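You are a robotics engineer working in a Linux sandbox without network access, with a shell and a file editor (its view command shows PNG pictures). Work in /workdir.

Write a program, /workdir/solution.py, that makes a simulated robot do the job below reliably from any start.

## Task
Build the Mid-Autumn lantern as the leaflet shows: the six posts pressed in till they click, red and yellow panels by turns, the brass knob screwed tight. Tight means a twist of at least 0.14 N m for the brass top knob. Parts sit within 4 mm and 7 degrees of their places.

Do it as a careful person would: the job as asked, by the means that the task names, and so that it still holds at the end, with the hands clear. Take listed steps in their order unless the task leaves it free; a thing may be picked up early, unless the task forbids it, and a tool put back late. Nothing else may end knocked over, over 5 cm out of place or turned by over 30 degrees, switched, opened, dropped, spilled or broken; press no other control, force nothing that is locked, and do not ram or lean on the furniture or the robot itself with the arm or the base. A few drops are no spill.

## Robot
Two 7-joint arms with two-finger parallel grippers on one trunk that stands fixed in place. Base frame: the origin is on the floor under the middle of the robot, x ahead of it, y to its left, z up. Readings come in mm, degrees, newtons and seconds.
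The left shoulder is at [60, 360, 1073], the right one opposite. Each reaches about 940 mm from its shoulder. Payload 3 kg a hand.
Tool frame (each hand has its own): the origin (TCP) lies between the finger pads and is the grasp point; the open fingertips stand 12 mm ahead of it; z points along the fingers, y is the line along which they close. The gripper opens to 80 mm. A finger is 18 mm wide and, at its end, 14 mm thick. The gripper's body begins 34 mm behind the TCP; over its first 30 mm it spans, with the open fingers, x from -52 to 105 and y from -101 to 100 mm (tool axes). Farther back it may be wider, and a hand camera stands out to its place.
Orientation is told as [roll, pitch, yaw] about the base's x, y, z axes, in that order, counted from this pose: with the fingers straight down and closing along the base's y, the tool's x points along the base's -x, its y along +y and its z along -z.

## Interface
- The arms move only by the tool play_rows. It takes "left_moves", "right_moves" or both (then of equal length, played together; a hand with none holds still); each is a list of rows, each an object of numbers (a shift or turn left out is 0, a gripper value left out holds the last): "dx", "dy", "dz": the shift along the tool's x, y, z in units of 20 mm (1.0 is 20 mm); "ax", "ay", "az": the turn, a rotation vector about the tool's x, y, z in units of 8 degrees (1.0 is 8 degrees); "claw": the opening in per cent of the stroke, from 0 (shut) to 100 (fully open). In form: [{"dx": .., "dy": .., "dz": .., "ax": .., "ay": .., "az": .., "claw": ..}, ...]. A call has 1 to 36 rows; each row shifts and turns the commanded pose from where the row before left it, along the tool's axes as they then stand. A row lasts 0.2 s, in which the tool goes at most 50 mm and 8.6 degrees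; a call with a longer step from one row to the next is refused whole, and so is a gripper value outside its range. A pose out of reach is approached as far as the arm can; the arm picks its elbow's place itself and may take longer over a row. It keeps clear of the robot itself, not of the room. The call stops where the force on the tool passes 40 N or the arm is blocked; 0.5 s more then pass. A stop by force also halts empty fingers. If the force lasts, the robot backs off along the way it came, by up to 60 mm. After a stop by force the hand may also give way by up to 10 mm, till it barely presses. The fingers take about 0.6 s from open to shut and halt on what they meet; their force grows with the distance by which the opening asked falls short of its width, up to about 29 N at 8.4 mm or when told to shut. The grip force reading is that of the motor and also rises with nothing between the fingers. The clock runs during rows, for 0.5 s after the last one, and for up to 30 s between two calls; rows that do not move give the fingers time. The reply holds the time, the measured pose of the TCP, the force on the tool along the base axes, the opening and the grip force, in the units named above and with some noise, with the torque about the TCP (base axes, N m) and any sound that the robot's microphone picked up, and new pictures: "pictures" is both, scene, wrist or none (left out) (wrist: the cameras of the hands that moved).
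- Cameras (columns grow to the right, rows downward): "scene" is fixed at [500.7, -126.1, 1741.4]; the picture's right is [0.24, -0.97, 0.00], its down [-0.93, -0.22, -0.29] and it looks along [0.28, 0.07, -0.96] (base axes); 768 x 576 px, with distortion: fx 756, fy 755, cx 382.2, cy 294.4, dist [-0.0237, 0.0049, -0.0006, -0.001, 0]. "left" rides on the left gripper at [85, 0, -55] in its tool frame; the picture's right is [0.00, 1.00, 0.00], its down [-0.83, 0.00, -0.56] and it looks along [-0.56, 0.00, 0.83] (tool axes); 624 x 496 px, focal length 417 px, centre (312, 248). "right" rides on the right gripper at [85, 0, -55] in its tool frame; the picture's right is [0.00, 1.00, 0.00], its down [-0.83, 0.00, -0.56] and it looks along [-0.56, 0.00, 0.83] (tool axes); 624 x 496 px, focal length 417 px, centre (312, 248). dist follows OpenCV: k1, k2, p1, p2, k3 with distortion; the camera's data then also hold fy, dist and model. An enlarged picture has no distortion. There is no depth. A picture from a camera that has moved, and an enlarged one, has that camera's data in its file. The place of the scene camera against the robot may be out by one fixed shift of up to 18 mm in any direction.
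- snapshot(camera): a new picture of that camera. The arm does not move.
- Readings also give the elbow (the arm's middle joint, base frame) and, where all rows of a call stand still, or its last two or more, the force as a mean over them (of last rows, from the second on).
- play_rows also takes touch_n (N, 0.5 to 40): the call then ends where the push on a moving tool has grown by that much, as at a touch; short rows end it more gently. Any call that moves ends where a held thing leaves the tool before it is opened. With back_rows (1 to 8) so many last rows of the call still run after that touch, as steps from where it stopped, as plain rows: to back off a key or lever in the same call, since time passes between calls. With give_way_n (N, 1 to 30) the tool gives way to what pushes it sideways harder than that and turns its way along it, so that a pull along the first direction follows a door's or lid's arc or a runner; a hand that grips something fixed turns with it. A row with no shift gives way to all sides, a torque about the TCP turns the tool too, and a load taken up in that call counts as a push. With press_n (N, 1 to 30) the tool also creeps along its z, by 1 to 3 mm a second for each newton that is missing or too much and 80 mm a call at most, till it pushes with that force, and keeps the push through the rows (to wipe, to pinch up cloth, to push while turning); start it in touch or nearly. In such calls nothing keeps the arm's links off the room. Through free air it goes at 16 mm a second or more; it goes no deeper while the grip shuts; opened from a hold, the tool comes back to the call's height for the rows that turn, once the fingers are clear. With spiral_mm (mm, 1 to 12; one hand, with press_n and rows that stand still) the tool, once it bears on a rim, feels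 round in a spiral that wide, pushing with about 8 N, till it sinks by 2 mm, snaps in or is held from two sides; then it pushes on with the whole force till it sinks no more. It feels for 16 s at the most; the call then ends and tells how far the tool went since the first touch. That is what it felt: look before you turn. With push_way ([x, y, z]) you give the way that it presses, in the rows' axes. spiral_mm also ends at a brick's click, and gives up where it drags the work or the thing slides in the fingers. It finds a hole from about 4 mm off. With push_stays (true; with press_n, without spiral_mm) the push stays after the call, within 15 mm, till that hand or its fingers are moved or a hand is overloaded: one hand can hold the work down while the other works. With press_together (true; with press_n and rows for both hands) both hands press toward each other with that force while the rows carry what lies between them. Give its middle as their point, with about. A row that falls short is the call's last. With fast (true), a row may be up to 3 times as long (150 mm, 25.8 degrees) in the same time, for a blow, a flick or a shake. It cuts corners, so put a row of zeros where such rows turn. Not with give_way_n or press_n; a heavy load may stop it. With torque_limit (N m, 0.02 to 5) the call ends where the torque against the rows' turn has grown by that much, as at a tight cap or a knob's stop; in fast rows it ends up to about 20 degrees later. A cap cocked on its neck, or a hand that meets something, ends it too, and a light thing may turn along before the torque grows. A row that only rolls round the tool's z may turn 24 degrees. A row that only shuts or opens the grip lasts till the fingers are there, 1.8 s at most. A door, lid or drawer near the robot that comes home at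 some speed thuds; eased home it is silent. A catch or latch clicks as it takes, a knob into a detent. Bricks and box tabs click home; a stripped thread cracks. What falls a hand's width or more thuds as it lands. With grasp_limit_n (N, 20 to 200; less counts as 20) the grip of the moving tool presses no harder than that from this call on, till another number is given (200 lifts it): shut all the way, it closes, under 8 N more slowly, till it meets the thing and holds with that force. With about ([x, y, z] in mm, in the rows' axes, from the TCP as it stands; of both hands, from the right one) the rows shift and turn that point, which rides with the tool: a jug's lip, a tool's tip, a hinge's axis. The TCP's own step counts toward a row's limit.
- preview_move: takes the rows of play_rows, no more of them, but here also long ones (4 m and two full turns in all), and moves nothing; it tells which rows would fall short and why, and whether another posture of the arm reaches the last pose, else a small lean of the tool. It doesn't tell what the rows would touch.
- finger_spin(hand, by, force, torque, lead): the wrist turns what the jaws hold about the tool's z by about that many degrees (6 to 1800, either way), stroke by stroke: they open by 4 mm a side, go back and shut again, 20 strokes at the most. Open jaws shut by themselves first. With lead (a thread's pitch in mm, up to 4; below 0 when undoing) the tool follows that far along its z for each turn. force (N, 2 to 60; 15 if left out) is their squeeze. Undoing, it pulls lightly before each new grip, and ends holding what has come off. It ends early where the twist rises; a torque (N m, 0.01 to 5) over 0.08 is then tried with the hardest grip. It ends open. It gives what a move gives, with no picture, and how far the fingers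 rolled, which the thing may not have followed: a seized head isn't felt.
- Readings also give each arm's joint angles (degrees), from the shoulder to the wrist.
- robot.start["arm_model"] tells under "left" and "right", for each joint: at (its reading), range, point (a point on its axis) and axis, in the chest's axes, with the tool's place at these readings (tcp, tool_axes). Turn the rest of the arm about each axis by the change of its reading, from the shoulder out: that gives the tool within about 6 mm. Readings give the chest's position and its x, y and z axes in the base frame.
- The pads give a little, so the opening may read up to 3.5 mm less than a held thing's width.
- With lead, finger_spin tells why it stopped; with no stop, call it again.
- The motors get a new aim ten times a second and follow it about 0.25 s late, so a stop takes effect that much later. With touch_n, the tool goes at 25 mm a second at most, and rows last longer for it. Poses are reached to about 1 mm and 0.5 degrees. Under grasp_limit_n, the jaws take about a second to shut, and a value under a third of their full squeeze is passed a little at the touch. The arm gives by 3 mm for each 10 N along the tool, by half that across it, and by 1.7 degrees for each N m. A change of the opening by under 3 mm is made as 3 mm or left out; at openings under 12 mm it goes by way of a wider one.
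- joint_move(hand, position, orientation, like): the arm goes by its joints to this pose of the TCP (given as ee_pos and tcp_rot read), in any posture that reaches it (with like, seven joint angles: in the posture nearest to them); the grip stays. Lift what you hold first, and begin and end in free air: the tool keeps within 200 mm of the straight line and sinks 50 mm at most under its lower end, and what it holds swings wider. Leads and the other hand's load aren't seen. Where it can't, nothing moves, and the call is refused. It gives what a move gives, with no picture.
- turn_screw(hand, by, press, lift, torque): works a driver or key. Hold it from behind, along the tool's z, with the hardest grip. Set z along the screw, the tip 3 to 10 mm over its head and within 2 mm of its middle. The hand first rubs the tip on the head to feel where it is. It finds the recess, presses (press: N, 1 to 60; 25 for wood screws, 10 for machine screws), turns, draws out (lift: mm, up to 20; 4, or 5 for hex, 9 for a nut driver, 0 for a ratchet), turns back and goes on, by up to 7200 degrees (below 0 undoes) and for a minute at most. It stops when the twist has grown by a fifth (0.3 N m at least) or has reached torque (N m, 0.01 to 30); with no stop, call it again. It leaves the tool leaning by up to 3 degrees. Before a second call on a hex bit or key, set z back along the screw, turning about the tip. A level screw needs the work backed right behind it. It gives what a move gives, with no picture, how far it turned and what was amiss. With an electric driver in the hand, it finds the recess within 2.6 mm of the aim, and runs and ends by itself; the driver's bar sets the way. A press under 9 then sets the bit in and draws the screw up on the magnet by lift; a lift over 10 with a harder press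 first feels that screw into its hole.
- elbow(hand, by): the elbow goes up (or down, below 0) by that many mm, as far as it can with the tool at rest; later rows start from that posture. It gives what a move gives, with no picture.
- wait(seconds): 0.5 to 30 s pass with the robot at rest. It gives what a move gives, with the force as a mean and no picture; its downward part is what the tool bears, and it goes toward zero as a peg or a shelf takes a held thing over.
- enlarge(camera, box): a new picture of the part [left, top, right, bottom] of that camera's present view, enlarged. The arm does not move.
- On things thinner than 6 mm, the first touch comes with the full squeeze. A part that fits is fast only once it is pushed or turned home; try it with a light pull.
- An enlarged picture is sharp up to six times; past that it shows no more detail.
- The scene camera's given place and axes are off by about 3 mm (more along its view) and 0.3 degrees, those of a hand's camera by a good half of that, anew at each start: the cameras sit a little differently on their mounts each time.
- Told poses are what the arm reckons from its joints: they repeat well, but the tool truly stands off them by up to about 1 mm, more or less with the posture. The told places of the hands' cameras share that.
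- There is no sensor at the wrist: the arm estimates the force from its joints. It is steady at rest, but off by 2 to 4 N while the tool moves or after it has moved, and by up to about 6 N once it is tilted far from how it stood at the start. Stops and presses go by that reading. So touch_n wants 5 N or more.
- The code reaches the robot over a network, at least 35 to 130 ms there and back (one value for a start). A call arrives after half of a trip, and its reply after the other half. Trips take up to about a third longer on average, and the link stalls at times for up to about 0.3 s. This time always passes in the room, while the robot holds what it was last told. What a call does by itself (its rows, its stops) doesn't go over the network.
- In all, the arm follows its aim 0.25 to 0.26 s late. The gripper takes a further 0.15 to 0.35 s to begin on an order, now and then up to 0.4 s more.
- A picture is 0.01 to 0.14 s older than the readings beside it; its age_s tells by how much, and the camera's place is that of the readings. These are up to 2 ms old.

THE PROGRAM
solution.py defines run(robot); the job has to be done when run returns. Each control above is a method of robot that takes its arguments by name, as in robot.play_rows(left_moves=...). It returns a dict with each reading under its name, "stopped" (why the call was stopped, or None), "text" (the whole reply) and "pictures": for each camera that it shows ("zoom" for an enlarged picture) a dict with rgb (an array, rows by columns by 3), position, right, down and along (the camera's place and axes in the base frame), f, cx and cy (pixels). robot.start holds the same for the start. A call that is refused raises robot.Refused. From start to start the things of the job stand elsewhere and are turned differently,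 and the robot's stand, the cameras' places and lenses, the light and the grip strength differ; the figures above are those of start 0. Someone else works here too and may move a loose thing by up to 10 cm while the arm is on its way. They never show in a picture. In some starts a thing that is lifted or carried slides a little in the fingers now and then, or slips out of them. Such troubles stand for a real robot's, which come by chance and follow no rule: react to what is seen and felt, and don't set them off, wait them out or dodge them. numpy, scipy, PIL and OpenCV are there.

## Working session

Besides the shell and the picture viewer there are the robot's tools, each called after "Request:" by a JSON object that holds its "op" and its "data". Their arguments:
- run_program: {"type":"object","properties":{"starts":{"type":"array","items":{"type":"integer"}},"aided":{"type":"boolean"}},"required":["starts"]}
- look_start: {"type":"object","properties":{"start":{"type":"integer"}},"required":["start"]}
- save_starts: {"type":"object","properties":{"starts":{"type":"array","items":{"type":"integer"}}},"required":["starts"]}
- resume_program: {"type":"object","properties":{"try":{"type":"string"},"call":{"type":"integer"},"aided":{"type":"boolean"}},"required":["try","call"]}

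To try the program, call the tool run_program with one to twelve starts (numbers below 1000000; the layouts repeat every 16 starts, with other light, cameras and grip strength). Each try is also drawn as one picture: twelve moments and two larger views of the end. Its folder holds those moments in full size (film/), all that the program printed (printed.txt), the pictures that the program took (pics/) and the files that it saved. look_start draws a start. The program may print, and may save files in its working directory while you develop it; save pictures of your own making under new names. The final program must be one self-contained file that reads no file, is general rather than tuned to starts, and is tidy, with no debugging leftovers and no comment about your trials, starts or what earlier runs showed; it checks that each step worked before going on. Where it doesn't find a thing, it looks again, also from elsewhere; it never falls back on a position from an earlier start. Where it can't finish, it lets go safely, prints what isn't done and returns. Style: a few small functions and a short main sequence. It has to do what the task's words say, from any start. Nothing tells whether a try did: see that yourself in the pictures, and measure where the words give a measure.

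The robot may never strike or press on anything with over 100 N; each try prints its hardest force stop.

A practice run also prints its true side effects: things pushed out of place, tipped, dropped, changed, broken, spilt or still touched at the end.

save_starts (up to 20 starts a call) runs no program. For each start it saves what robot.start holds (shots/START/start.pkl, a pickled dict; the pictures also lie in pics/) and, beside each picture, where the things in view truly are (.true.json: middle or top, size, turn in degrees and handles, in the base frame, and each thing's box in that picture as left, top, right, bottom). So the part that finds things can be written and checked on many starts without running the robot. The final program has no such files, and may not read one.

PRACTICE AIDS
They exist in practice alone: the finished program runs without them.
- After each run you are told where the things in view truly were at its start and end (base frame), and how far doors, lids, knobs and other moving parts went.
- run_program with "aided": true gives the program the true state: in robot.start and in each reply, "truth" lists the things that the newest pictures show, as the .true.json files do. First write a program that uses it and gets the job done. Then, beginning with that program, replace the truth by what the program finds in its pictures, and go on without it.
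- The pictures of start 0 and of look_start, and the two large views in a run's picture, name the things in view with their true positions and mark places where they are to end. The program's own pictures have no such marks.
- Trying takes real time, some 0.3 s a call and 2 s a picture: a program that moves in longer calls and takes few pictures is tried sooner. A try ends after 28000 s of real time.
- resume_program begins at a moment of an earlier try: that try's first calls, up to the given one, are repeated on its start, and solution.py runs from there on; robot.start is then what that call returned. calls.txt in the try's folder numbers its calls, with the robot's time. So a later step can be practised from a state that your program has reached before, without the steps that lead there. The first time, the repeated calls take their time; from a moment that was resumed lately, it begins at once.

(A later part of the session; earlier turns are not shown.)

```bash
cd /workdir && cat src/g_lantern.py src/z_main.py && cat dev/final.py dev/dryall.sh
```

```text
# ---------------------------------------------------------------- the steps of the leaflet

# name: heights above its seat at which it first meets the lantern and at which it is let go,
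# and how far short of that it may stop
ENTRIES = {"candle": (187, 25, 3), "drum": (167, 5, 3), "post": (12, 0, 6), "panel": (12, -0.7, 5),
           "frame": (67, 0, 3), "roof": (54, 0, 4), "knob": (12, 6.4, 8)}
NUDGES = (0, 0), (0, 0), (0.9, 0), (-0.9, 0), (0, 0.7), (0, -0.7)
TIGHT = 0.15  # N m


def steer(bench, hand, name, goal, entry):
    """Brings the held thing just over its entry, steering by the measured pose. Gives the pose for the goal."""
    grasp = bench.things[name][1]
    pose = hand.pose_of(goal @ inv(grasp))
    pose[:3] += (goal - tool(pose) @ grasp)[:3, 3]
    hand.move(np.r_[pose[:2], hand.pose[2], pose[3:]])
    for height in (18, 12, 7, 2.5):
        if hand.lower(raised(pose, entry + height), 25 if height == 18 else 3) > 3:
            break
        error = (goal - bench.where(name))[:2, 3]
        pose[:2] += error * (1 if height == 18 else 0.7)
    return pose


def seat_part(bench, name, route, carrier, seat, finish):
    """Lines the held thing up with its seat by eye and lowers it there by feel."""
    hand, hold, *_, end = route
    entry, release, slack = ENTRIES[kind(name)]
    hand.heard, over = "", raised(end, entry - release + 30)
    high = at_height(over, 890 + hold.z)
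    hand.sink(high)
    for nudge in NUDGES:
        check_grip(hand, hold)
        confirm(bench, hand, name, 0.6)
        if hold.pitch < 0:  # the camera looks too far ahead to see the seat from so high
            hand.sink(over)
        confirm(bench, hand, carrier)
        pose = raised(steer(bench, hand, name, bench.where(carrier) @ seat @ place(*nudge), entry), release)
        pose[2] = max(pose[2], end[2] - 1.5)  # a part may sink in the fingers, but it does not rise
        short = hand.lower(raised(pose, max(entry - 8 - release, 0)), 3)
        if short < 2:
            short = hand.lower(pose, 5 if entry < 100 else 12)
        else:
            short = hand.measured()[2, 3] - pose[2]
        print("   short", short, hand.read("wrist_force"))
        if short < slack and finish(hand, pose):
            return
        hand.move(high)
    raise Trouble("it does not go into its place")


def put_on(bench, name, seat, carrier, finish):
    """Takes a part and sets it at its seat on the carrier. Gives the hand that did it."""
    release = ENTRIES[kind(name)][1]
    hand, hold, hang, _, end = route = route_to(bench, name, carrier, seat @ place(z=release))
    seat = inv(bench.where(carrier)) @ tool(raised(end, -release)) @ inv(hold.matrix)
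    fetch(bench, name, route, at_height(end, CLEAR + hang))
    seat_part(bench, name, route, carrier, seat, finish)
    let_go(bench, name, route, bench.where(carrier) @ seat, carrier)
    return hand


def check_again(bench, name):
    """Looks from elsewhere if a part sits on the lantern."""
    for hand in look_round(bench, bench.where(name)[:3, 3]):
        if (measure(bench, hand, name) or 0) > SEEN + 0.1:
            return hand
    bench.lose(name)
    raise Trouble("it has not stayed in its place")


def install(bench, name, seat, finish=lambda hand, pose: True):
    """Puts a part on the base, and looks if it has stayed there."""
    if bench.things[name][0] == "base":
        check_again(bench, name)
    else:
        hand = put_on(bench, name, seat, "base", finish)
        measure(bench, hand, "base")
        confirm(bench, hand, name)


def press_home(hand, _):
    """Presses harder and harder till the post clicks."""
    depth = 0
    while "snap" not in hand.heard and depth < 32 and hand.read("wrist_force")[2] < 31:
        step = 4 if depth else 8
        hand.push(step)
        depth += step
    print("   pressed", depth, hand.read("wrist_force"), hand.heard)
    hand.relax()
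    if "snap" not in hand.heard:
        raise Trouble("it did not click")
    return True


def start_thread(hand, pose):
    """Pushes the knob over the rod's tip, turns it back, and then forward into the thread."""
    hand.push(4)
    short = hand.measured()[2, 3] - pose[2]
    hand.relax()
    print("   over the tip", short)
    if short < 2.5:
        hand.spin(hand.pose[3] - hand.mid_yaw(hand.pose[:3]) - 120)
        hand.push(2)
        hand.spin(240)
        hand.relax()
    return short < 2.5


def stroke(hand, start, sweep):
    """Turns the knob, in the end pressing on it so that the lantern stays. Gives the twist (N m) reached."""
    hand.spin(hand.pose[3] - hand.mid_yaw(hand.pose[:3]) - start)
    if hand.grip(0) < 17:
        raise Trouble("the knob is not between the fingers")
    hand.spin(sweep)
    hand.push(5)
    hand.spin(48)
    twist = hand.read("wrist_torque")[2]
    hand.grip(36)
    twist -= hand.read("wrist_torque")[2]
    hand.push(-5)
    print("   stroke", start, sweep, round(twist, 2), hand.read("ee_pos"), hand.heard)
    return twist


def screw_tight(bench, hand):
    """Runs the knob down by long strokes; short ones, gripping it from three sides by turns, make it tight."""
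    top = apply(bench.where("rod"), (0, 0, 209))
    pose = np.r_[top, hand.mid_yaw(top) + wrap(hand.pose[3] - hand.mid_yaw(top)), 0, 0]
    hand.travel(at_height(pose, CLEAR + 20))
    hand.grip(36)
    if hand.lower(pose, 25) > 3:
        raise Trouble("the fingers met something on the way down")
    twists = np.zeros(6)  # the last ones; a single reading is too rough to go by
    for count in range(45):
        loose = twists[-3:].max() < 0.08
        twists = np.r_[twists[1:], stroke(hand, 120, 192) if loose else stroke(hand, 80 * (count % 3) - 60, 0)]
        if (twists >= TIGHT).sum() >= 2 and min(twists[:3].mean(), twists[3:].mean()) > TIGHT / 2:
            return
    raise Trouble("the knob does not get tight")


def fit_knob(bench):
    if bench.things["knob"][0] == "rod":
        hand = check_again(bench, "knob")
    else:
        hand = put_on(bench, "knob", place(z=192), "rod", start_thread)
    screw_tight(bench, hand)


# ---------------------------------------------------------------- the job

def stages(bench):
    """The job in the leaflet's order. The steps of one stage, each a function with arguments, may come in any order."""
    yield {"find the parts": (find_all,)}
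    yield {"check the left camera": (calibrate, bench.left, "frame")}
    yield {"put on the candle": (install, "candle", place(z=17))}
    yield {"put on the drum": (install, "drum", place(z=37))}
    yield {"bring the base within reach": (bring_base_near,)}
    yield {"check the right camera": (calibrate, bench.right, "base")}
    yield {f"press in post {i + 1}": (install, f"post {i}", place(*polar(68, angle, 17)), press_home)
           for i, angle in enumerate(SIXTHS)}
    for first, angles in ((0, (30, 150, 270)), (3, (90, 210, 330))):
        yield {f"slide in panel {i + 1}": (install, f"panel {i}", place(*polar(58.9, angle, 17), angle + 90))
               for i, angle in enumerate(angles, first)}
    yield {"put on the frame": (install, "frame", place(z=137))}
    yield {"put on the roof": (install, "roof", place(z=150))}
    yield {"screw the knob tight": (fit_knob,)}


def persist(bench, title, step, *arguments):
    """Tries a step, and after a trouble puts things right and tries it again. Tells if it worked."""
    bench.holds_tried, patience = [], 8
    while patience > 0:
        try:
            if bench.upset:
                recover(bench)
            step(bench, *arguments)
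            return True
        except (Trouble, bench.left.robot.Refused, ValueError) as trouble:
            print(f"Could not {title}: {trouble}.")
            bench.upset = True
            patience -= 3 if isinstance(trouble, NoWay) else 1
    return False


def work_through(bench, stage):
    """Does a stage's steps and strikes them off; a failed one is tried again after the next. Tells if all are done."""
    while title := next((title for title in stage if persist(bench, title, *stage[title])), None):
        del stage[title]
    return not stage


def withdraw(bench):
    """Lets go, and takes both hands out of the way."""
    for action, hand in itertools.product((put_back, lift_clear, lambda _, hand: hand.rest()), bench.hands):
        try:
            action(bench, hand)
        except (Trouble, hand.robot.Refused) as trouble:
            print(f"While withdrawing: {trouble}.")


def run(robot):
    bench = Bench(robot)
    job = list(stages(bench))
    built = all(work_through(bench, stage) for stage in job)
    withdraw(bench)
    print("The lantern is built." if built else f"Not done: {', '.join(itertools.chain(*job))}.")
# final.py : builds the clean solution.py (no development prints)
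import glob,re
parts=[open(f).read() for f in sorted(glob.glob('/workdir/src/[a-y]_*.py'))]
text=re.sub(r'(?m)^ *print\(.*\n','',''.join(parts))+open('/workdir/src/z_main.py').read()
open('/workdir/solution.py','w').write(text); compile(text,'solution.py','exec'); print(text.count('\n'),'lines; longest',max(map(len,text.splitlines())))
cd /workdir; export OMP_NUM_THREADS=1 OPENBLAS_NUM_THREADS=1
timeout 550 python dev/dry.py 0 1 2 3 4 5 6 7 > tmp/dry_a.txt 2>&1 &
timeout 550 python dev/dry.py 8 9 10 11 12 13 14 15 > tmp/dry_b.txt 2>&1; wait; cat tmp/dry_a.txt tmp/dry_b.txt | cut -c1-220
```

```bash
cd /workdir && cat src/d_hand.py src/f_room.py src/h_recover.py
```

```text
# ---------------------------------------------------------------- the hands

CLEAR = 945.0  # nothing in the workplace is as tall as this
CAMERA = place(85, 0, -55, pitch=-34.2) @ place(yaw=90)  # in the tool frame
FINGERS, BODY = slice(6), slice(6, None)  # among the hand's boxes


def hand_boxes(opening):
    """The hand as boxes (low corner, high corner) in the tool frame."""
    gap = opening / 2
    fingers = [((-9, gap, -7), (9, gap + 14, 12)), ((-10, gap + 1, -20), (10, gap + 20, -7)),
               ((-11, gap + 1, -34), (11, gap + 26, -20))]
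    mirrored = [((a[0], -b[1], a[2]), (b[0], -a[1], b[2])) for a, b in fingers]
    return np.array(fingers + mirrored + [
        ((-20, -101, -107), (20, 101, -34)), ((-52, -15, -88), (-20, 15, -45)),
        ((72, -15, -80), (100, 15, -46)), ((20, -15, -92), (90, 15, -70)),
        ((-44, -44, -260), (44, 44, -107))], float)


def lowest(at, opening, parts):
    """The height of the lowest point of these parts of the hand, for one place of the tool or many."""
    heights = hand_boxes(opening)[parts] * at[..., None, None, 2, :3]
    return at[..., 2, 3] + heights.min(-2).sum(-1).min(-1)


def berth(at):
    """Points all over the room that one hand leaves to the other."""
    return apply(at, np.vstack([box(low - 8, high + 8, 14) for low, high in hand_boxes(50)]))


class Hand:
    def __init__(self, robot, side):
        self.robot, self.side, self.state = robot, side, robot.start
        self.sign = 1 if side == "left" else -1
        self.shoulder = np.array([60.0, 360.0 * self.sign, 1073.0])
        self.white, self.mount, self.heard, self.last_pick = None, np.zeros(6), "", None
        self.resync()

    def read(self, name):
        return self.state[f"{self.side}_{name}"]

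    def measured(self):
        return tool([*self.read("ee_pos"), *self.read("tcp_rot")[::-1]])

    def mid_yaw(self, point):
        """The yaw at which the last joint is in the middle of its range."""
        return heading(point - self.shoulder) - 45 * self.sign

    def pose_of(self, matrix, near=None):
        """The pose with the yaw nearest to the given, or else the present one."""
        near = self.pose[3] if near is None else near
        roll, pitch, yaw = Rotation.from_matrix(matrix[:3, :3] * (-1, 1, -1)).as_euler("xyz", degrees=True)
        return np.r_[matrix[:3, 3], near + wrap(yaw - near), pitch, roll]

    def ease(self, pose):
        """Roughly how far (mm) a pose lies within the arm's reach."""
        axis = tool(pose)[:3, 2]
        wrist = pose[:3] - 207 * axis - self.shoulder
        along = wrist @ axis
        stretch = np.hypot(along, norm(wrist - along * axis) - 88)
        twist = abs(pose[3] - self.mid_yaw(pose[:3])) - 1.3 * min(abs(pose[4]), 30)
        bend = 1.1 * np.degrees(np.arcsin(axis[:2] @ unit(wrist[:2]))) - 0.1 * norm(wrist[:2]) - 0.12 * wrist[2]
        return min(705 - stretch, 3 * (150 - twist), 3 * (13 - bend))

    def clearance(self, pose, opening, cloud):
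        """The least distance from the hand and its wrist to the points, and from its body to the table."""
        boxes, frame = hand_boxes(opening), inv(tool(pose))
        local = apply(frame, cloud)
        wrist = local - np.r_[88 * unit(apply(frame, self.shoulder)[:2]), -207]
        wrist_gaps = np.maximum(norm(wrist[:, :2], axis=1) - 115, abs(wrist[:, 2]) - 52)
        local = local[(abs(local[:, :2]) < 115).all(1) & (local[:, 2] < 25), None]
        outside = np.maximum(boxes[:, 0] - local, local - boxes[:, 1])
        gaps = norm(np.maximum(outside, 0), axis=2) + np.minimum(outside.max(2), 0)
        return min(gaps.min(initial=99), wrist_gaps.min(), lowest(tool(pose), opening, BODY) - TABLE)

    def rows(self, poses, pace, turn=7):
        rows, aim, last = [], self.aim, self.pose
        for goal in poses:
            change = np.subtract(goal, last)
            count = np.ceil(max(norm(change[:3]) / pace, norm(change[3:]) / turn))
            for pose in np.linspace(last, goal, int(count) + 1)[1:]:
                step, aim = inv(aim) @ tool(pose), tool(pose)
                values = np.r_[step[:3, 3] / 20, Rotation.from_matrix(step[:3, :3]).as_rotvec(degrees=True) / 8]
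                rows.append(dict(zip(("dx", "dy", "dz", "ax", "ay", "az"), values.tolist())))
            last = goal
        return rows

    def follows(self, poses):
        reply = self.robot.preview_move(**{self.side + "_moves": self.rows(poses, 150, 30) + [{}]})
        return "fall short" not in reply["text"]

    def reaches(self, pose, hang):
        return self.follows(self.route(pose, hang))

    def play(self, rows, **options):
        for first in range(0, len(rows), 36):
            self.state = self.robot.play_rows(**{self.side + "_moves": rows[first:first + 36]}, **options)
            self.heard += str(self.state.get("heard", ""))
            if self.state["stopped"]:
                break
        return self.state["stopped"]

    def resync(self):
        """Takes the measured pose as the aim; the joints tell which whole turn its yaw is in."""
        *_, fifth, sixth, last = self.read("joint angles")
        self.aim = self.measured()
        self.pose = self.pose_of(self.aim, self.mid_yaw(self.aim[:3, 3])
                                 + self.sign * (last + 45 + fifth * np.cos(np.radians(sixth))))

    def slide(self, *poses, pace=40, **options):
        """Moves through the poses in straight lines. Gives the reason if it was stopped."""
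        start, goal = self.pose, np.array(poses[-1], float)
        stopped = self.play(self.rows(poses, pace) + [{}] * 2, **options)
        if stopped:
            way = goal[:3] - start[:3]
            share = (self.measured()[:3, 3] - start[:3]) @ way / max(way @ way, 1e-6)
            goal = start + (goal - start) * np.clip(share, 0, 1)
        self.pose, self.aim = goal, tool(goal)
        off = inv(self.aim) @ self.measured() - np.eye(4)
        if norm(off[:, 3]) > 2.0 or abs(off[:3, :3]).max() > 0.011:
            self.resync()
        return stopped

    def push(self, depth):
        """Aims so much lower, whether or not the tool can follow."""
        goal = raised(self.pose, -depth)
        if self.play(self.rows([goal], 3) + [{}] * 2):
            self.resync()
            raise Trouble(f"the {self.side} hand pushed too hard")
        self.pose, self.aim = goal, tool(goal)

    def relax(self):
        self.push(self.pose[2] - self.measured()[2, 3])

    def spin(self, angle):
        """Turns the upright tool about its own axis, clockwise from above."""
        count = int(np.ceil(abs(angle) / 24))
        if count and self.play([{"az": angle / count / 8}] * count + [{}] * 2):
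            self.resync()
            raise Trouble(f"the {self.side} hand was stopped while turning")
        self.aim = self.aim @ place(yaw=angle)
        self.pose = self.pose_of(self.aim, self.pose[3] - angle)

    def lower(self, pose, pace=5):
        """Goes down to the pose by feel; a touch counts if it comes twice. Gives how far short it stopped."""
        for _ in range(2):
            if not self.slide(pose, pace=pace, touch_n=6):
                break
        return self.measured()[2, 3] - pose[2]

    def move(self, *poses, **options):
        """Moves through free air, and makes sure that the last pose is reached."""
        for path in (poses, poses[-1:], poses[-1:]):
            stopped = self.slide(*path, **options)
            gap = norm(self.pose - poses[-1])
            if stopped or gap > 10:
                raise Trouble(f"the {self.side} arm did not get there: {stopped or 'out of reach'}")
            if gap == 0:
                break

    def route(self, pose, hang):
        """The way over the top of everything; a long turn is made upright and well within reach."""
        start, end = at_height(self.pose, CLEAR + hang), at_height(pose, CLEAR + hang)
        swing = abs(end[3] - start[3]) > 70 and max(norm(start[4:]), norm(end[4:])) > 20
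        eases = [self.ease(between) for between in np.linspace(start, end, 9)]
        if not swing and min(eases) >= min(eases[0], eases[-1], 10) - 1:
            return start, end, pose
        return start, self.relaxed(start), self.relaxed(end), end, pose

    def relaxed(self, pose):
        out, middle = pose[:2] - self.shoulder[:2], self.mid_yaw(pose[:3])
        nearer = pose[:2] + unit(out) * min(0, 700 - norm(out))
        return np.r_[nearer, pose[2], np.clip(pose[3], middle - 135, middle + 135), 0, 0]

    def travel(self, pose, hang=10):
        *high, pose = self.route(np.array(pose, float), hang)
        self.move(*high)
        self.sink(pose)

    def sink(self, pose):
        """Goes down among the things, slowly enough to stop at a touch."""
        if norm(pose - self.pose) > 0:
            self.move(pose, pace=25, touch_n=12)

    def resting(self):
        return self.pose[1] * self.sign > 440 and self.pose[0] < 490

    def contortion(self):
        """How far the upper arm has twisted about itself."""
        return abs(self.read("joint angles")[2])

    def rest(self):
        """Goes aside, and straightens the arm out if it has wound itself up."""
        pose = [480, 450 * self.sign, 1080, 0, 0, 0]
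        self.travel(pose)
        if self.contortion() > 20:
            self.state = self.robot.joint_move(hand=self.side, position=pose[:3], orientation=[0, 0, 0],
                                               like=[0, -20, 0, 140, 0, 60, 0])
            self.resync()

    def fingers(self):
        boxes = hand_boxes(self.read("gripper_width"))[FINGERS]
        return apply(self.measured(), np.vstack([box(low, high, 4.6) for low, high in boxes]))

    def grip(self, *openings, **options):
        self.play([row for opening in openings for row in ({"claw": opening / 0.8}, {}, {})], **options)
        return self.read("gripper_width")

    def snapshot(self):
        picture = self.robot.snapshot(camera=self.side)["pictures"][self.side]
        if self.white is None:
            self.white = table_colour(picture)
        self.lens = picture["f"], np.array([picture["cx"], picture["cy"]]), np.array(picture["rgb"].shape[1::-1])
        return View(picture, self.white, self.mount)

    def close_up(self, points, margin=12):
        """An enlarged picture that holds the points."""
        f, centre, size = self.lens
        local = apply(inv(self.measured() @ CAMERA), points)
        pixels = centre + f * local[:, :2] / local[:, 2:]
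        half = max((np.ptp(pixels, axis=0) / 2 + margin * f / local[:, 2].mean()) / size) * size
        half = np.clip(half, size / 12, size / 2)
        middle = np.clip((pixels.min(0) + pixels.max(0)) / 2, half, size - half)
        box = np.r_[middle - half, middle + half].round().astype(int).tolist()
        return View(self.robot.enlarge(camera=self.side, box=box)["pictures"]["zoom"], self.white, self.mount)


def at_height(pose, least):
    """The pose raised to the least height, and so that the hand's body passes over everything."""
    return raised(pose, max(0, least - pose[2], CLEAR - 8 - lowest(tool(pose), 0, BODY)))


def raised(pose, by):
    return pose + np.array([0, 0, by, 0, 0, 0])


def backed(pose, by):
    """The pose moved upward in the plane between the fingers."""
    across = tool(pose)[:3, 1]
    return pose + np.r_[by * unit((0, 0, 1) - across[2] * across), 0, 0, 0]


def watching(point, distance, yaw, pitch):
    """The pose from which the hand's camera looks straight at a point."""
    return np.r_[point - apply(tool([0, 0, 0, yaw, pitch]) @ CAMERA, (0, 0, distance)), yaw, pitch, 0]


# ---------------------------------------------------------------- righting what has fallen, and making room

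def able(bench, hands, name, at, holds):
    """Those of the hands that could hold a thing at this place."""
    cloud = bench.obstacles(name)
    return [hand for hand in hands if any(ways(hand, hold, name, [at], cloud) for hold in holds[kind(name)])]


def landings(bench, name, spots, hands):
    """Goals and holds for leaving a thing on one of the spots: standing, or else lying ready for one of the hands."""
    upright = [place(*spot, yaw) for spot in spots for yaw in (0, 30)]
    grounds = np.array([place(*spot) @ ROUND[::2] for spot in spots])
    if kind(name) not in SLENDER:
        yield upright, HOLDS
    if name in ("candle", "drum"):
        yield upright, RIGHTING
    if name == "knob":  # the hand cannot lean far enough; let go at a slant, it tips onto its foot
        yield from ((at @ place(z=3, pitch=16), RIGHTING) for at in grounds if able(bench, hands, name, at[0], HOLDS))
    if kind(name) in LYING:
        lying = np.vstack(grounds) @ LYING[kind(name)]
        yield [at for at in lying if able(bench, hands, name, at, RIGHTING)], SIDE_HOLDS


def shift(bench, name, spots, hands):
    """Takes a loose thing to one of the spots. Tells if there was a way."""
    for goals, holds in landings(bench, name, spots, hands):
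        with suppress(NoWay):
            carry(bench, name, plan(bench, name, goals, holds))
            return True
    return False


def hold_out(bench, name, hands):
    """One of the hands picks up a fallen part and holds its top out to the other. Tells if there was a way."""
    for lean, hand in itertools.product((42, 72), hands):
        with suppress(NoWay):
            goals = place(680, -40 * hand.sign, 1000, -90 * hand.sign, lean) @ ROUND[:7:6]
            route = plan(bench, name, goals, RIGHTING, [hand])
            fetch(bench, name, route, route.end)
            return True
    return False


def free_knob(bench):
    """If the knob has fallen close to the lantern, takes that away by the tip of its rod. Tells if it did."""
    knob, base = bench.where("knob")[:3, 3], bench.where("base")
    if close := norm(knob - base[:3, 3]) < 180:
        site = free_spots(np.vstack([bench.obstacles("base"), knob + ring(100, 0)]), 103, base[:2, 3])[0]
        route = plan(bench, "base", [place(*site, heading(base[:, 0]))], OVER_THE_ROOF)
        pick(bench, "base", route)
        route.hand.move(raised(route.hand.pose, 36), raised(route.end, 36), pace=15)
        set_down(bench, "base", route)
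    return close


def make_ready(bench, name, goal):
    """Does one move that brings a loose part nearer to being carried upright to the goal. Tells if there was one."""
    hands, room = bench.hands, 45
    if kind(name) in SLENDER:
        hands, room = [bench.other(hand) for hand in able(bench, hands, name, goal, HOLDS)], 72
        if hold_out(bench, name, hands):
            return True
    depth = 690 if name == "knob" else 620  # the knob rolls far, so it is kept well back from the table's edge
    wish = depth, np.clip(bench.where(name)[1, 3], goal[1, 3] - 200, goal[1, 3] + 250)
    spots = free_spots(bench.obstacles(name), room, wish)[:12]
    return shift(bench, name, spots, hands) or name == "knob" and free_knob(bench)


def route_to(bench, name, carrier, seat):
    """Plans how to carry a part to its seat. One that has fallen or is out of reach is first made ready."""
    for _ in range(6):
        make_sure(bench, name)
        goal = bench.where(carrier) @ seat
        with suppress(NoWay):
            return plan(bench, name, [goal], HOLDS)
        if bench.things[name][0] or not make_ready(bench, name, goal):
            break
    raise NoWay(f"there is no way to carry the {kind(name)}")


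def low_way(start, site, cloud):
    """The bent line along which the base keeps farthest from the points."""
    rim = apply(start, np.linspace(ring(83, 0, 6), ring(83, 0, 6, 60), 8).reshape(-1, 3)) - start[:3, 3]
    bends = grid(range(-90, 91, 15), range(-90, 91, 15), 0)
    middles = (start[:3, 3] + site) / 2 + bends
    lines = np.hstack([np.linspace(start[:3, 3], middles, 12, axis=1), np.linspace(middles, site, 12, axis=1)])
    gaps = KDTree(cloud[:, :2]).query((lines[:, :, None] + rim)[..., :2])[0].min(2)
    best = np.argmin(np.exp(-gaps / 4).sum(1) + norm(bends, axis=1) / 1000)
    print("way", lines[best, 11], site, gaps[best].round())
    return lines[best]


def put_aside(bench, name, room, wish, line):
    """Takes a thing out of the base's way; if no hand can do that, it goes to the middle first."""
    keep_clear = np.vstack([line, (line[:, None] + ring(90, 0, 40)).reshape(-1, 3)])
    aside = bench, name, free_spots(np.vstack([bench.obstacles(name), keep_clear]), room, wish)[:4], bench.hands
    middle = bench, name, free_spots(bench.obstacles(name), room, line[-1, :2])[:4], bench.hands
    if shift(*aside) or shift(*middle) and shift(*aside):
        return
    if KDTree(keep_clear).query(bulk(name, bench.where(name)))[0].min() < 15:
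        raise NoWay(f"the {name} cannot be put aside")


def clear_site(bench):
    """Chooses where to build, within easy reach, and clears that place and the way to it."""
    cloud = bench.obstacles("base", "frame", "knob")
    site = free_spots(cloud, 103, (635, -100))[0]
    line = low_way(bench.where("base"), site, cloud)
    if norm(line - bench.where("frame")[:3, 3], axis=1).min() < 180:
        put_aside(bench, "frame", 90, (630, site[1] + 180), line)
    if norm(site - bench.where("knob")[:3, 3]) < 250:
        put_aside(bench, "knob", 45, (680, site[1] + 330), line)
    return line


def bring_base_near(bench):
    """Carries the base by its rod, just above the table, and turns it so that all its slots can be reached."""
    line = clear_site(bench)
    site, yaw = line[-1], heading(bench.where("base")[:, 0])
    turn = wrap(heading(site - bench.right.shoulder) + 15 - yaw, 60)
    route = plan(bench, "base", [place(*site, yaw + turn)], HOLDS)
    pick(bench, "base", route)
    start = raised(route.hand.pose, 15)
    way = [start + np.r_[spot - line[0], 0, 0, 0] for spot in line[[0, 11, -1]]]
    route.hand.move(*way, raised(route.end, 15), pace=20)
    set_down(bench, "base", route)


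# ---------------------------------------------------------------- when something has gone wrong

def feel_into(hand, pose):
    """Lowers what the hand holds to the pose; where it meets the rim of a rack's slot, tries to either side."""
    for aside in (0, 1.5, -1.5, 3, -3, 4.5, -4.5, 0):
        goal = hand.pose_of(tool(pose) @ place(y=aside))
        hand.move(raised(hand.pose, pose[2] + 30 - hand.pose[2]), raised(goal, 30))
        if hand.lower(goal) < 12:
            break


def put_back(bench, hand):
    """Puts back what the hand still holds, or notes that it is lost."""
    hand.resync()
    for name in bench.carried_by(hand.side):
        route, carrier = hand.last_pick
        if not bench.other(hand).resting():
            step_back(bench.other(hand))
        if hand.read("gripper_width") < 1.5:
            bench.lose(name)
        elif name == "base":
            set_down(bench, name, route._replace(end=np.r_[hand.pose[:2], route.start[2], hand.pose[3:]]))
        else:
            pose = route.start
            if carrier == bench.other(hand).side:
                spot = free_spots(bench.obstacles(name), 40, (610, route.end[1] + 200 * hand.sign))[0]
                pose, carrier = hand.pose_of(place(*spot, hand.mid_yaw(spot)) @ route.hold.matrix), None
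            hand.travel(raised(pose, 45), route.hang + 20)
            feel_into(hand, pose)
            let_go(bench, name, route, tool(pose) @ inv(route.hold.matrix), carrier)


def lift_clear(bench, hand):
    if hand.pose[2] < CLEAR + 20:
        hand.grip(min(hand.read("gripper_width") + 4, 80))
        hand.move(at_height(hand.pose, CLEAR + 20))


def note_moves(bench, views):
    """Notes the standing things that are no longer where they were."""
    for name in sorted(MARKS.keys() - bench.lost - {"knob"} & {*bench.carried_by(None)}):
        last = bench.where(name)
        spot = np.r_[last[:2, 3], heading(last[:, 0])]
        at, score = search(views, name, around(spot, 170), spot[2], bench.cloud(name))
        still = likeness(views, MARKS[name][1], spot + grid(*[range(-6, 7, 2)] * 3)).max()
        print("   again", name, round(still, 2), round(score, 2), at[:2, 3], round(norm((at - last)[:2, 3])))
        if tilt(last) < 5 and score > max(0.8, still + 0.12):
            bench.note(name, at)


def seek(bench, views, name):
    """Looks for a lost thing, farther and farther from where it was last."""
    last, cloud = np.r_[bulk(name, bench.where(name))[:, :2].mean(0), TABLE], bench.cloud()
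    views = views + [hand.snapshot() for hand in look_round(bench, last)]
    for reach in (200, 300, 600):
        guess, score = hunt(views, name, bench.where(name), reach, cloud)
        print("   hunted", name, round(score, 2), bulk(name, guess).mean(0), "tilt", round(tilt(guess)))
        if score > FOUND[kind(name)] - 0.15 and locate(bench, name, guess):
            return
        cloud = np.vstack([cloud, bulk(name, guess)])


def recover(bench):
    """Frees the hands, and looks again at the table."""
    for hand in bench.hands:
        put_back(bench, hand)
        lift_clear(bench, hand)
    if bench.things:
        views = bench.survey()
        note_moves(bench, views)
        for name in sorted(bench.lost):
            seek(bench, views, name)
    bench.upset = False
```

```bash
cd /workdir && cat src/a_geometry.py src/e_bench.py
```

```text
"""Builds the Mid-Autumn lantern: candle, drum, posts, panels, frame, roof, knob.

Lengths are in mm and angles in degrees. The place of a thing is a 4x4 matrix whose origin
is the middle of its foot. A pose of a hand is (x, y, z, yaw, pitch, roll).
"""
import itertools
from collections import namedtuple
from contextlib import suppress

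import cv2
import numpy as np
from numpy.linalg import inv, norm
from scipy.optimize import least_squares
from scipy.spatial import KDTree
from scipy.spatial.transform import Rotation

TABLE, TABLE_EDGE, TABLE_BACK = 720.0, 540.0, 920.0  # height of its top; x of its front and of the leaflet
SIXTHS = range(0, 360, 60)
NOWHERE = np.zeros((0, 3))


class Trouble(Exception):
    """A step did not work."""


class NoWay(Trouble):
    """There is no room or reach for a move; nothing has been touched."""


# ---------------------------------------------------------------- geometry

def place(x=0.0, y=0.0, z=0.0, yaw=0.0, pitch=0.0, roll=0.0):
    matrix = np.eye(4)
    matrix[:3, :3] = Rotation.from_euler("xyz", [roll, pitch, yaw], degrees=True).as_matrix()
    matrix[:3, 3] = x, y, z
    return matrix


def places(points, turns):
    matrices = np.tile(np.eye(4), (len(points), 1, 1))
    matrices[:, :3, 3], matrices[:, :3, :3] = points, turns.as_matrix()
    return matrices


def tool(pose):
    return place(*pose) @ np.diag([-1.0, 1.0, -1.0, 1.0])


def apply(matrix, points):
    return np.asarray(points, float) @ matrix[:3, :3].T + matrix[:3, 3]


def heading(vector):
    return np.degrees(np.arctan2(vector[1], vector[0]))


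def tilt(at):
    return np.degrees(np.arccos(np.clip(at[2, 2], -1, 1)))


def wrap(angle, period=360):
    return (angle + period / 2) % period - period / 2


def polar(radius, angle, z=0.0):
    angle = np.radians(angle)
    return np.stack(np.broadcast_arrays(radius * np.cos(angle), radius * np.sin(angle), z), -1)


def ring(radius, z, count=12, start=0):
    return polar(radius, start + np.arange(count) * 360 / count, z)


def grid(xs, ys, zs):
    return np.array(list(itertools.product(*map(np.atleast_1d, (xs, ys, zs)))), float)


def unit(vectors):
    return vectors / (norm(vectors, axis=-1, keepdims=True) + 1e-9)



# ---------------------------------------------------------------- the workplace

WHOLE_TABLE, WORKPLACE = ((530, TABLE_BACK), (-700, 700)), ((545, 870), (-540, 500))
ON_TABLE = 5, 5, 0, 0, 0, 3  # how far a thing may be off, along and about its x, y, z
IN_HAND = {"candle": (1.5, 1, 1.5, 0.5, 1, 0.5), "drum": (1.5, 1, 1.5, 0, 0, 0), "post": (1.5, 1, 3, 0.5, 3, 0.5),
           "panel": (1.5, 1, 3, 0.5, 5, 0.5), "frame": (1.5, 1, 2, 0.5, 4, 0.5), "roof": (1.5, 1, 2, 0.5, 1, 0.5),
           "knob": (1.5, 1, 3, 0, 0, 0)}
SLIPS = {"post": (7, 0), "panel": (5, -3)}  # steps in which a part may have sunk and swung, if not 3.5 mm straight
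SEEN = 0.3  # a thing is there if this share of its edges agrees
# or, where it may lie any way round, if its shape matches so well
FOUND = dict(post=0.55, candle=0.57, knob=0.58, drum=0.6, roof=0.6, base=0.6, frame=0.62, panel=0.66)


class Bench:
    """The hands, and each thing with its place on what carries it: the table, a hand or another thing."""

    def __init__(self, robot):
        self.left, self.right = self.hands = Hand(robot, "left"), Hand(robot, "right")
        self.things, self.unsure, self.lost, self.fence = {}, {"knob"}, set(), NOWHERE
        self.surveys, self.holds_tried, self.upset = 0, [], False

    def origin(self, carrier):
        if carrier is None:
            return np.eye(4)
        return getattr(self, carrier).measured() if carrier in ("left", "right") else self.where(carrier)

    def where(self, name):
        carrier, at = self.things[name]
        return self.origin(carrier) @ at

    def note(self, name, at, carrier=None):
        self.things[name] = carrier, inv(self.origin(carrier)) @ at

    def lose(self, name):
        self.note(name, self.where(name))
        self.lost.add(name)

    def holder(self, name):
        return next((hand for hand in self.hands if self.things[name][0] == hand.side), None)

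    def carried_by(self, carrier):
        return [name for name in self.things if self.things[name][0] == carrier]

    def cloud(self, *without):
        """Points all over the things, but for the lost and the named ones and what they carry."""
        names = [name for name, (carrier, _) in self.things.items() if not {name, carrier} & {*without, *self.lost}]
        return np.vstack([NOWHERE] + [bulk(name, self.where(name)) for name in names])

    def obstacles(self, *without):
        return np.vstack([self.cloud(*without), self.fence])

    def other(self, hand):
        return self.left if hand is self.right else self.right

    def use(self, hand):
        """Gets the other hand out of the way, and this one into a good posture."""
        other = self.other(hand)
        if not other.resting() and not self.carried_by(other.side):
            other.rest()
        if hand.contortion() > 65 and not self.carried_by(hand.side):
            hand.rest()
        return hand

    def overview(self, hand, y):
        self.use(hand).travel([600, y, 1085, 0, 10, 0])
        hand.grip(80)
        return hand.snapshot()

    def survey(self):
        """Pictures of the whole workplace, from other points each time."""
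        aside = (0, 35, -35)[self.surveys % 3]
        self.surveys += 1
        return [self.overview(hand, y + aside) for hand, y in
                ((self.right, -330), (self.right, -90), (self.left, 50), (self.left, 290))]


def unhidden(model, at, eye, cloud):
    """The edges that no point of the cloud hides from the eye."""
    sight, cloud = apply(at, model[:, :3]) - eye, cloud - eye
    along = unit(sight) @ cloud.T
    hides = ((cloud ** 2).sum(1) - along ** 2 < 10) & (along < norm(sight, axis=1)[:, None] - 8)
    return model[~hides.any(1)]


def best_fit(view, model, guesses, cloud, in_hand):
    """Fits what can be seen of a model, from one guess after another. Gives its place and the share that agrees."""
    width = np.ptp(model[:, 0])
    reach, play, window = (5, in_hand, 3) if in_hand else (14, ON_TABLE, 0.8 + width / 70)
    best, agree = guesses[0], None
    for guess in guesses:
        seen = unhidden(model, guess, view.eye, cloud)
        seen = seen[outline(view, seen, guess)[2] > 0]
        if len(seen) > 13 + width / 9 and (agree or 0) < 0.8:
            found, share = fit([view], seen, shifted(view, seen, guess, reach), play, window)
            if agree is None or share > agree + 0.06:
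                best, agree = found, share
    return best, agree


def measure(bench, hand, name):
    """Fits a thing in a close-up from where the hand stands, and notes its place if the fit is good.

    Gives the share of its edges that agree, or None if too few of them can be seen from there.
    """
    carrier, at = bench.things[name][0], bench.where(name)
    held = carrier == hand.side
    model = EDGES.get("held " * held + kind(name), EDGES[kind(name)])
    view = hand.close_up(apply(at, model[:, :3]), 15 + model[:, 6].max())
    others = [bulk(other, bench.where(other)) for other in bench.things.keys() - bench.lost - {name}]
    pivot = place(*apply(inv(at), hand.measured()[:3, 3]) * held)
    drop, swing = SLIPS.get(kind(name), (3.5, 0))
    guesses = [at @ pivot @ place(z=-drop * i, pitch=swing * i) for i in range(4 if held else 1)]
    found, agree = best_fit(view, turned(model, inv(pivot)), guesses, np.vstack([hand.fingers(), *others]),
                            IN_HAND[kind(name)] if held else None)
    found = found @ inv(pivot)
    print("   measured", name, agree and round(agree, 2), (inv(at) @ found)[:3, 3])
    if agree and agree > 0.7 and "rack" in str(carrier):  # a rack is light, and creeps as it is emptied
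        bench.note(carrier, place(*(found - at)[:2, 3]) @ bench.where(carrier))
    if agree and agree > (0.6 if held else 0.4):
        bench.note(name, found, carrier)
    return agree


def confirm(bench, hand, name, least=SEEN):
    agree = measure(bench, hand, name)
    if agree is not None and agree < least:
        raise Trouble(f"the {kind(name)} is not where it should be")


def find(bench, views, name, area):
    at, score = search(views, name, area, taken=bench.cloud())
    print(name, at[:2, 3], score)
    if score < 0.7:
        raise Trouble(f"the {name} is not to be seen")
    bench.note(name, at)


def fence(cloud, middle):
    """Points that keep the hands off the leaflet behind the parts, and off what stands to either side of them."""
    back = cloud[:, 0].max() + 12
    sides = min(cloud[:, 1].min() - 30, middle - 430), max(cloud[:, 1].max() + 30, middle + 450)
    beyond = np.ravel(sides + np.outer(range(0, 150, 15), (-1, 1)))
    return np.vstack([grid(back, np.arange(*sides, 12), np.arange(TABLE, 1000, 12)),
                      grid(np.arange(TABLE_EDGE, back, 12), sides, TABLE - 10),  # bounds for putting things down
                      grid(np.arange(TABLE_EDGE + 235, back, 15), beyond, np.arange(TABLE, TABLE + 100, 15))])


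def find_all(bench):
    views, bench.things = bench.survey(), {}
    find(bench, views, "base", WORKPLACE)
    bench.things["rod"] = "base", place()
    middle = bench.where("base")[1, 3]
    zone = WORKPLACE[0], (middle - 430, middle + 480)  # other work goes on to either side
    for name in ("frame", "roof", "post rack", "panel rack", "drum", "candle"):
        find(bench, views, name, zone)
    bench.note("knob", max((search([view], "knob", zone) for view in views), key=lambda found: found[1])[0])
    faces = [apply(bench.where("panel rack"), grid(range(-14, 15, 4), y, range(100, 118, 4))) for y in PANEL_SEATS]
    redness = [np.nanmean([view.colour("red", face) for view in views]) for face in faces]
    for i, seat in enumerate(np.argsort(redness)[::-1]):  # panels 0 to 2 are the red ones
        bench.things[f"panel {i}"] = "panel rack", place(0, PANEL_SEATS[seat], 12)
        bench.things[f"post {i}"] = "post rack", place(0, POST_SEATS[i], 12)
    bench.fence = fence(bench.cloud(), middle)


def fit_mount(views, name, at, mount):
    """Fits a thing and the camera's mounting together, beginning with the shift that makes the views agree."""
    rough = [search([view], name, around(at[:3, 3], 25), heading(at[:, 0]))[0] for view in views]
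    at = place(*np.mean(rough, 0)[:3, 3], heading(rough[0][:, 0]))
    mount[:2] += np.mean([view.axes[:2] @ (at - seen)[:3, 3] for view, seen in zip(views, rough)], 0)
    return fit(views, EDGES[name], at, (3, 3, 0.5, 0, 0, 3), 4, mount)


def calibrate(bench, hand, name):
    """Finds how the camera sits on the hand, from pictures of a thing taken all round."""
    at, views, mount = bench.where(name), [], hand.mount.copy()
    outward = heading(at[:3, 3] - bench.use(hand).shoulder)
    for (turn, pitch, distance), aside in itertools.product(((10, 0, 380), (-160, 30, 360)), (125, -125)):
        yaw = outward + turn * hand.sign
        hand.travel(watching(at[:3, 3] + polar(aside, yaw + 90), distance, yaw, pitch))
        views.append(hand.close_up(apply(at, ring(85, 15))))
    at, agree = fit_mount(views, name, at, mount)
    print(hand.side, "mount", mount.round(2), agree, at[:3, 3].round(2), heading(at[:, 0]))
    if agree < 0.62:
        bench.lose(name)
        raise Trouble(f"the {name} is not where it should be")
    hand.mount = mount
    bench.note(name, at)


def around(point, reach):
    return [(max(c - reach, low), min(c + reach, high)) for c, (low, high) in zip(point, WHOLE_TABLE)]


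def look_round(bench, point):
    """Brings the handier camera to four places over a point, and gives its hand at each."""
    tours = []
    for hand, turn, pitch in itertools.product(bench.hands, range(-135, 136, 45), (20, 34, 45)):
        middle = watching(point, 340, hand.mid_yaw(point) + turn, pitch)
        too_far = max(berth(tool(middle))[:, 0].max() + 130 - bench.fence[:, 0].max(), 0)
        middle[0] -= too_far
        poses = [middle + np.r_[aside, 0, 0, 0] for aside in ring(105, 0, 4, middle[3] + 45)]
        merit = min(*map(hand.ease, poses), 60) - abs(pitch - 34) - too_far / 4 + 30 * hand.mount.any()
        tours.append((merit, hand, poses))
    _, hand, poses = max(tours, key=lambda tour: tour[0])
    bench.use(hand)
    for pose in poses:
        if hand.reaches(pose, 10):
            hand.travel(at_height(pose, CLEAR + 10))
            hand.grip(80)
            yield hand


def locate(bench, name, guess):
    """Looks closely how a loose thing stands or lies near the guessed place. Tells if it is there."""
    points = bulk(name, guess)
    views = [hand.close_up(points, 30) for hand in look_round(bench, points.mean(0))]
    at, score = hunt(views, name, guess, 50, bench.cloud(name))
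    print("   located", name, round(score, 2), bulk(name, at).mean(0), "tilt", round(tilt(at)), "heading", round(heading(at[:, 2])))
    racked = kind(name) in SLENDER and abs(wrap(tilt(at), 180)) < 10 and bulk(name, at)[:, 2].min() < TABLE + 22
    if found := score > FOUND[kind(name)] - 0.05 * racked:  # there its neighbours hide much of it
        bench.note(name, at)
        bench.lost.discard(name)
        bench.unsure.discard(name)
    return found


def make_sure(bench, name):
    """Looks at a thing whose place is only roughly known."""
    if name in bench.lost:
        raise NoWay(f"the {kind(name)} cannot be found")
    if name in bench.unsure and not locate(bench, name, bench.where(name)):
        bench.lose(name)
        raise Trouble(f"the {kind(name)} is not where it was")
```

```bash
cd /workdir && cat dev/dry.py | head -80; cat dev/sub.py; grep -h "^plan \(candle\|drum\)" runs/055_start15[1-6]/full.txt | cut -c1-220
```

```text
# dry.py [layouts] : runs the whole job without a simulator: planning, reach and clearance along every row
exec(open('/workdir/dev/load.py').read()); exec(open('/workdir/src/z_main.py').read())
import time,io,contextlib,traceback,copy
LAY=pickle.load(open('/workdir/tmp/layouts.pkl','rb'))
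class Dry:
    class Refused(Exception): pass
    def __init__(s):
        s.start=dict(FakeRobot.start); s.st=dict(s.start,stopped=None,heard='snap',text='',left_wrist_force=[0,0,0],right_wrist_force=[0,0,0])
        s.M={h:tool([480,y,1080,0,0]) for h,y in(('left',450),('right',-450))}; s.rows=0; s.calls=0; s.worst=(99,); s.ease=(999,); s.target=()
    def preview_move(s,**k): return dict(text='')
    def play_rows(s,**k):
        h='left' if 'left_moves' in k else 'right'; hand=getattr(s.bench,h); s.calls+=1
        held=[n for n,(c,_) in s.bench.things.items() if c==h]
        cloud=np.vstack([s.bench.cloud(*held,*s.target),apply(s.M[s.bench.other(hand).side],np.vstack([box(a,b,12) for a,b in hand_boxes(20)]))])
        for r in k[h+'_moves']:
            s.rows+=1; g=lambda *n:np.array([r.get(a,0) for a in n]); D=np.eye(4); D[:3,3]=g('dx','dy','dz')*20; D[:3,:3]=Rotation.from_rotvec(g('ax','ay','az')*8,degrees=True).as_matrix()
            assert norm(g('ax','ay','az'))*8<8.6 or len(r)==1 and 'az' in r,r
            s.M[h]=s.M[h]@D
            if 'claw' in r: s.st[h+'_gripper_width']=r['claw']*.8 or s.width
            if 'dx' in r:
                p=hand.pose_of(s.M[h],hand.mid_yaw(s.M[h][:3,3])); s.ease=min(s.ease,(round(hand.ease(p)),tuple(p.round())))
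                s.worst=min(s.worst,(round(hand.clearance(p,s.st[h+'_gripper_width'],cloud),1),tuple(p.round())))
        M=s.M[h]@np.diag([-1,1,-1,1]); s.st[h+'_ee_pos']=M[:3,3].copy(); s.st[h+'_tcp_rot']=rpy(M)
        hand.heard='snap'; return dict(s.st)
_plan=plan
def plan(bench,name,*a,**k):
    r=_plan(bench,name,*a,**k); R=r.hand.robot; R.width=r.hold.width; R.target=(name,); return r
_low=low_route
def low_route(bench,name,hand,goal):
    w=_low(bench,name,hand,goal); print('low',f'({round(w[0][2]-TABLE) if w else "HIGH"}>{goal[0]:.0f},{goal[1]:.0f})'); return w
def measure(bench,hand,name): return 1.0
def screw_tight(bench,hand): pass
def locate(bench,name,guess):
    if tilt(guess)<20: guess=place(*guess[:2,3],720)
    bench.note(name,guess); bench.unsure.discard(name); return True
def find_all(bench):
    bench.things,bench.fence=dict(LAY[S][0],rod=('base',place())),LAY[S][1]
    bench.things['knob']=None,bench.things.pop('lying knob')[1]@place(-9.5,0,11,pitch=90)
    cloud=bench.cloud(); middle=bench.where('base')[1,3]
    bench.fence=fence(cloud,middle)
Hand.close_up=lambda *a,**k:None
def fit_mount(views,name,at,mount): mount[:]=.01; return at,1.0
def do(bench,label,step,*args):
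    R=bench.left.robot; buf=io.StringIO(); R.worst=(99,); R.ease=(999,); t=time.time(); err=''
    try:
        with contextlib.redirect_stdout(buf): step(bench,*args)
    except Trouble as e: err=f'TROUBLE {e}'
    plans=[l for l in buf.getvalue().splitlines() if l.startswith(('plan','low'))]
    short=' '.join(l[4:] if l[0]=='l' else re.match(r'plan (\w+)',l)[1][:2]+re.search('left|right',l)[0][0].upper()+l.split('[')[1].split()[3].rstrip('.') for l in plans)
    if verbose: print(label,*plans,sep='\n    ')
    warn=(f' clear {R.worst[0]} {np.array(R.worst[1])}' if R.worst[0]<2 else '')+(f' ease {R.ease[0]} {np.array(R.ease[1])}' if R.ease[0]<0 else '')
    return err,short,warn,round(time.time()-t)
verbose='-v' in sys.argv
if __name__=='__main__':
  for S in [int(a) for a in sys.argv[1:] if a!='-v'] or range(16):
    R=Dry(); bench=R.bench=Bench(R); t=time.time(); out=[]; snaps={}
    for i,(label,step) in enumerate(itertools.chain(*(s.items() for s in stages(bench)))):
        snaps[i]=copy.deepcopy((bench.things,bench.fence))
        err,short,warn,_=do(bench,label,*step)
        if err or warn: print('  ',S,label,err,warn)
        if i in(2,3,4,20): out.append(short)
        if err: break
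    pickle.dump(snaps,open(f'/workdir/tmp/dry{S}.pkl','wb'))
    print(S,'base',bench.where('base')[:2,3],'|'.join(out),'calls',R.calls,round(time.time()-t),'s',flush=True)
def sub(p,*pairs):
    p=p if '/' in p else __import__('glob').glob(f'/workdir/src/{p}*.py')[0]
    s=open(p).read()
    for a,b in pairs:
        assert s.count(a)==1,(p,s.count(a),a)
        s=s.replace(a,b)
    open(p,'w').write(s)
plan candle left [ 0 79  0 45 16 20  0  0] [6.7, 0.6] [584.4 184.3 799.   74.5  45.    0. ] [ 820.6  -96.9  841.  -204.6   45.     0. ] #24
plan drum left [ 0 84  0 55 15 20  0  0] [5.7, 1.7] [ 713.8  282.5  804.  -105.5   55.     0. ] [ 821.76  -94.82  846.   -219.61   55.      0.  ] #50
plan candle left [ 0 79  0 45 16 20  0  0] [6.7, 3.6] [615.  230.6 799.   74.5  45.    0. ] [ 823.1  -21.3  841.  -234.    45.     0. ] #24
plan drum left [ 0 84  0 45 15 20  0  0] [6.7, 3.8] [ 740.6  348.   804.  -105.5   45.     0. ] [ 821.76  -20.96  846.   -160.07   45.      0.  ] #50
plan candle left [ 0 79  0 45 16 20  0  0] [6.7, 3.9] [691.9 315.5 799.   89.5  45.    0. ] [ 816.8  -23.8  841.  -163.7   45.     0. ] #24
plan drum left [ 0 84  0 45 15 20  0  0] [6.7, 3.9] [637.5 404.3 804.   74.5  45.    0. ] [ 818.86  -20.01  846.   -163.98   45.      0.  ] #50
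plan candle left [ 0 79  0 45 16 20  0  0] [6.7, 3.7] [619.3 165.5 799.   74.5  45.    0. ] [ 820.6  -40.7  841.  -166.2   45.     0. ] #24
plan drum left [ 0 84  0 45 15 20  0  0] [6.7, 3.8] [ 706.3  378.   804.  -105.5   45.     0. ] [ 819.96  -40.31  846.   -165.78   45.     -0.  ] #50
plan candle left [ 0 79  0 45 16 20  0  0] [6.7, 3.4] [661.2 141.9 799.   74.5  45.    0. ] [ 813.7  -75.   841.  -180.6   45.     0. ] #24
plan drum left [ 0 84  0 45 15 20  0  0] [6.7, 3.4] [666.9 280.  804.   74.5  45.    0. ] [ 814.93  -73.21  846.   -180.31   45.      0.  ] #50
plan candle left [ 0 79  0 45 16 20  0  0] [6.7, 4.3] [ 783.8  407.5  799.  -120.5   45.     0. ] [ 793.8   19.4  841.  -163.3   45.     0. ] #24
plan drum left [ 0 84  0 45 15 20  0  0] [6.7, 4.3] [626.8 359.4 804.   74.5  45.    0. ] [ 796.86   20.53  846.   -164.27   45.      0.  ] #49
```

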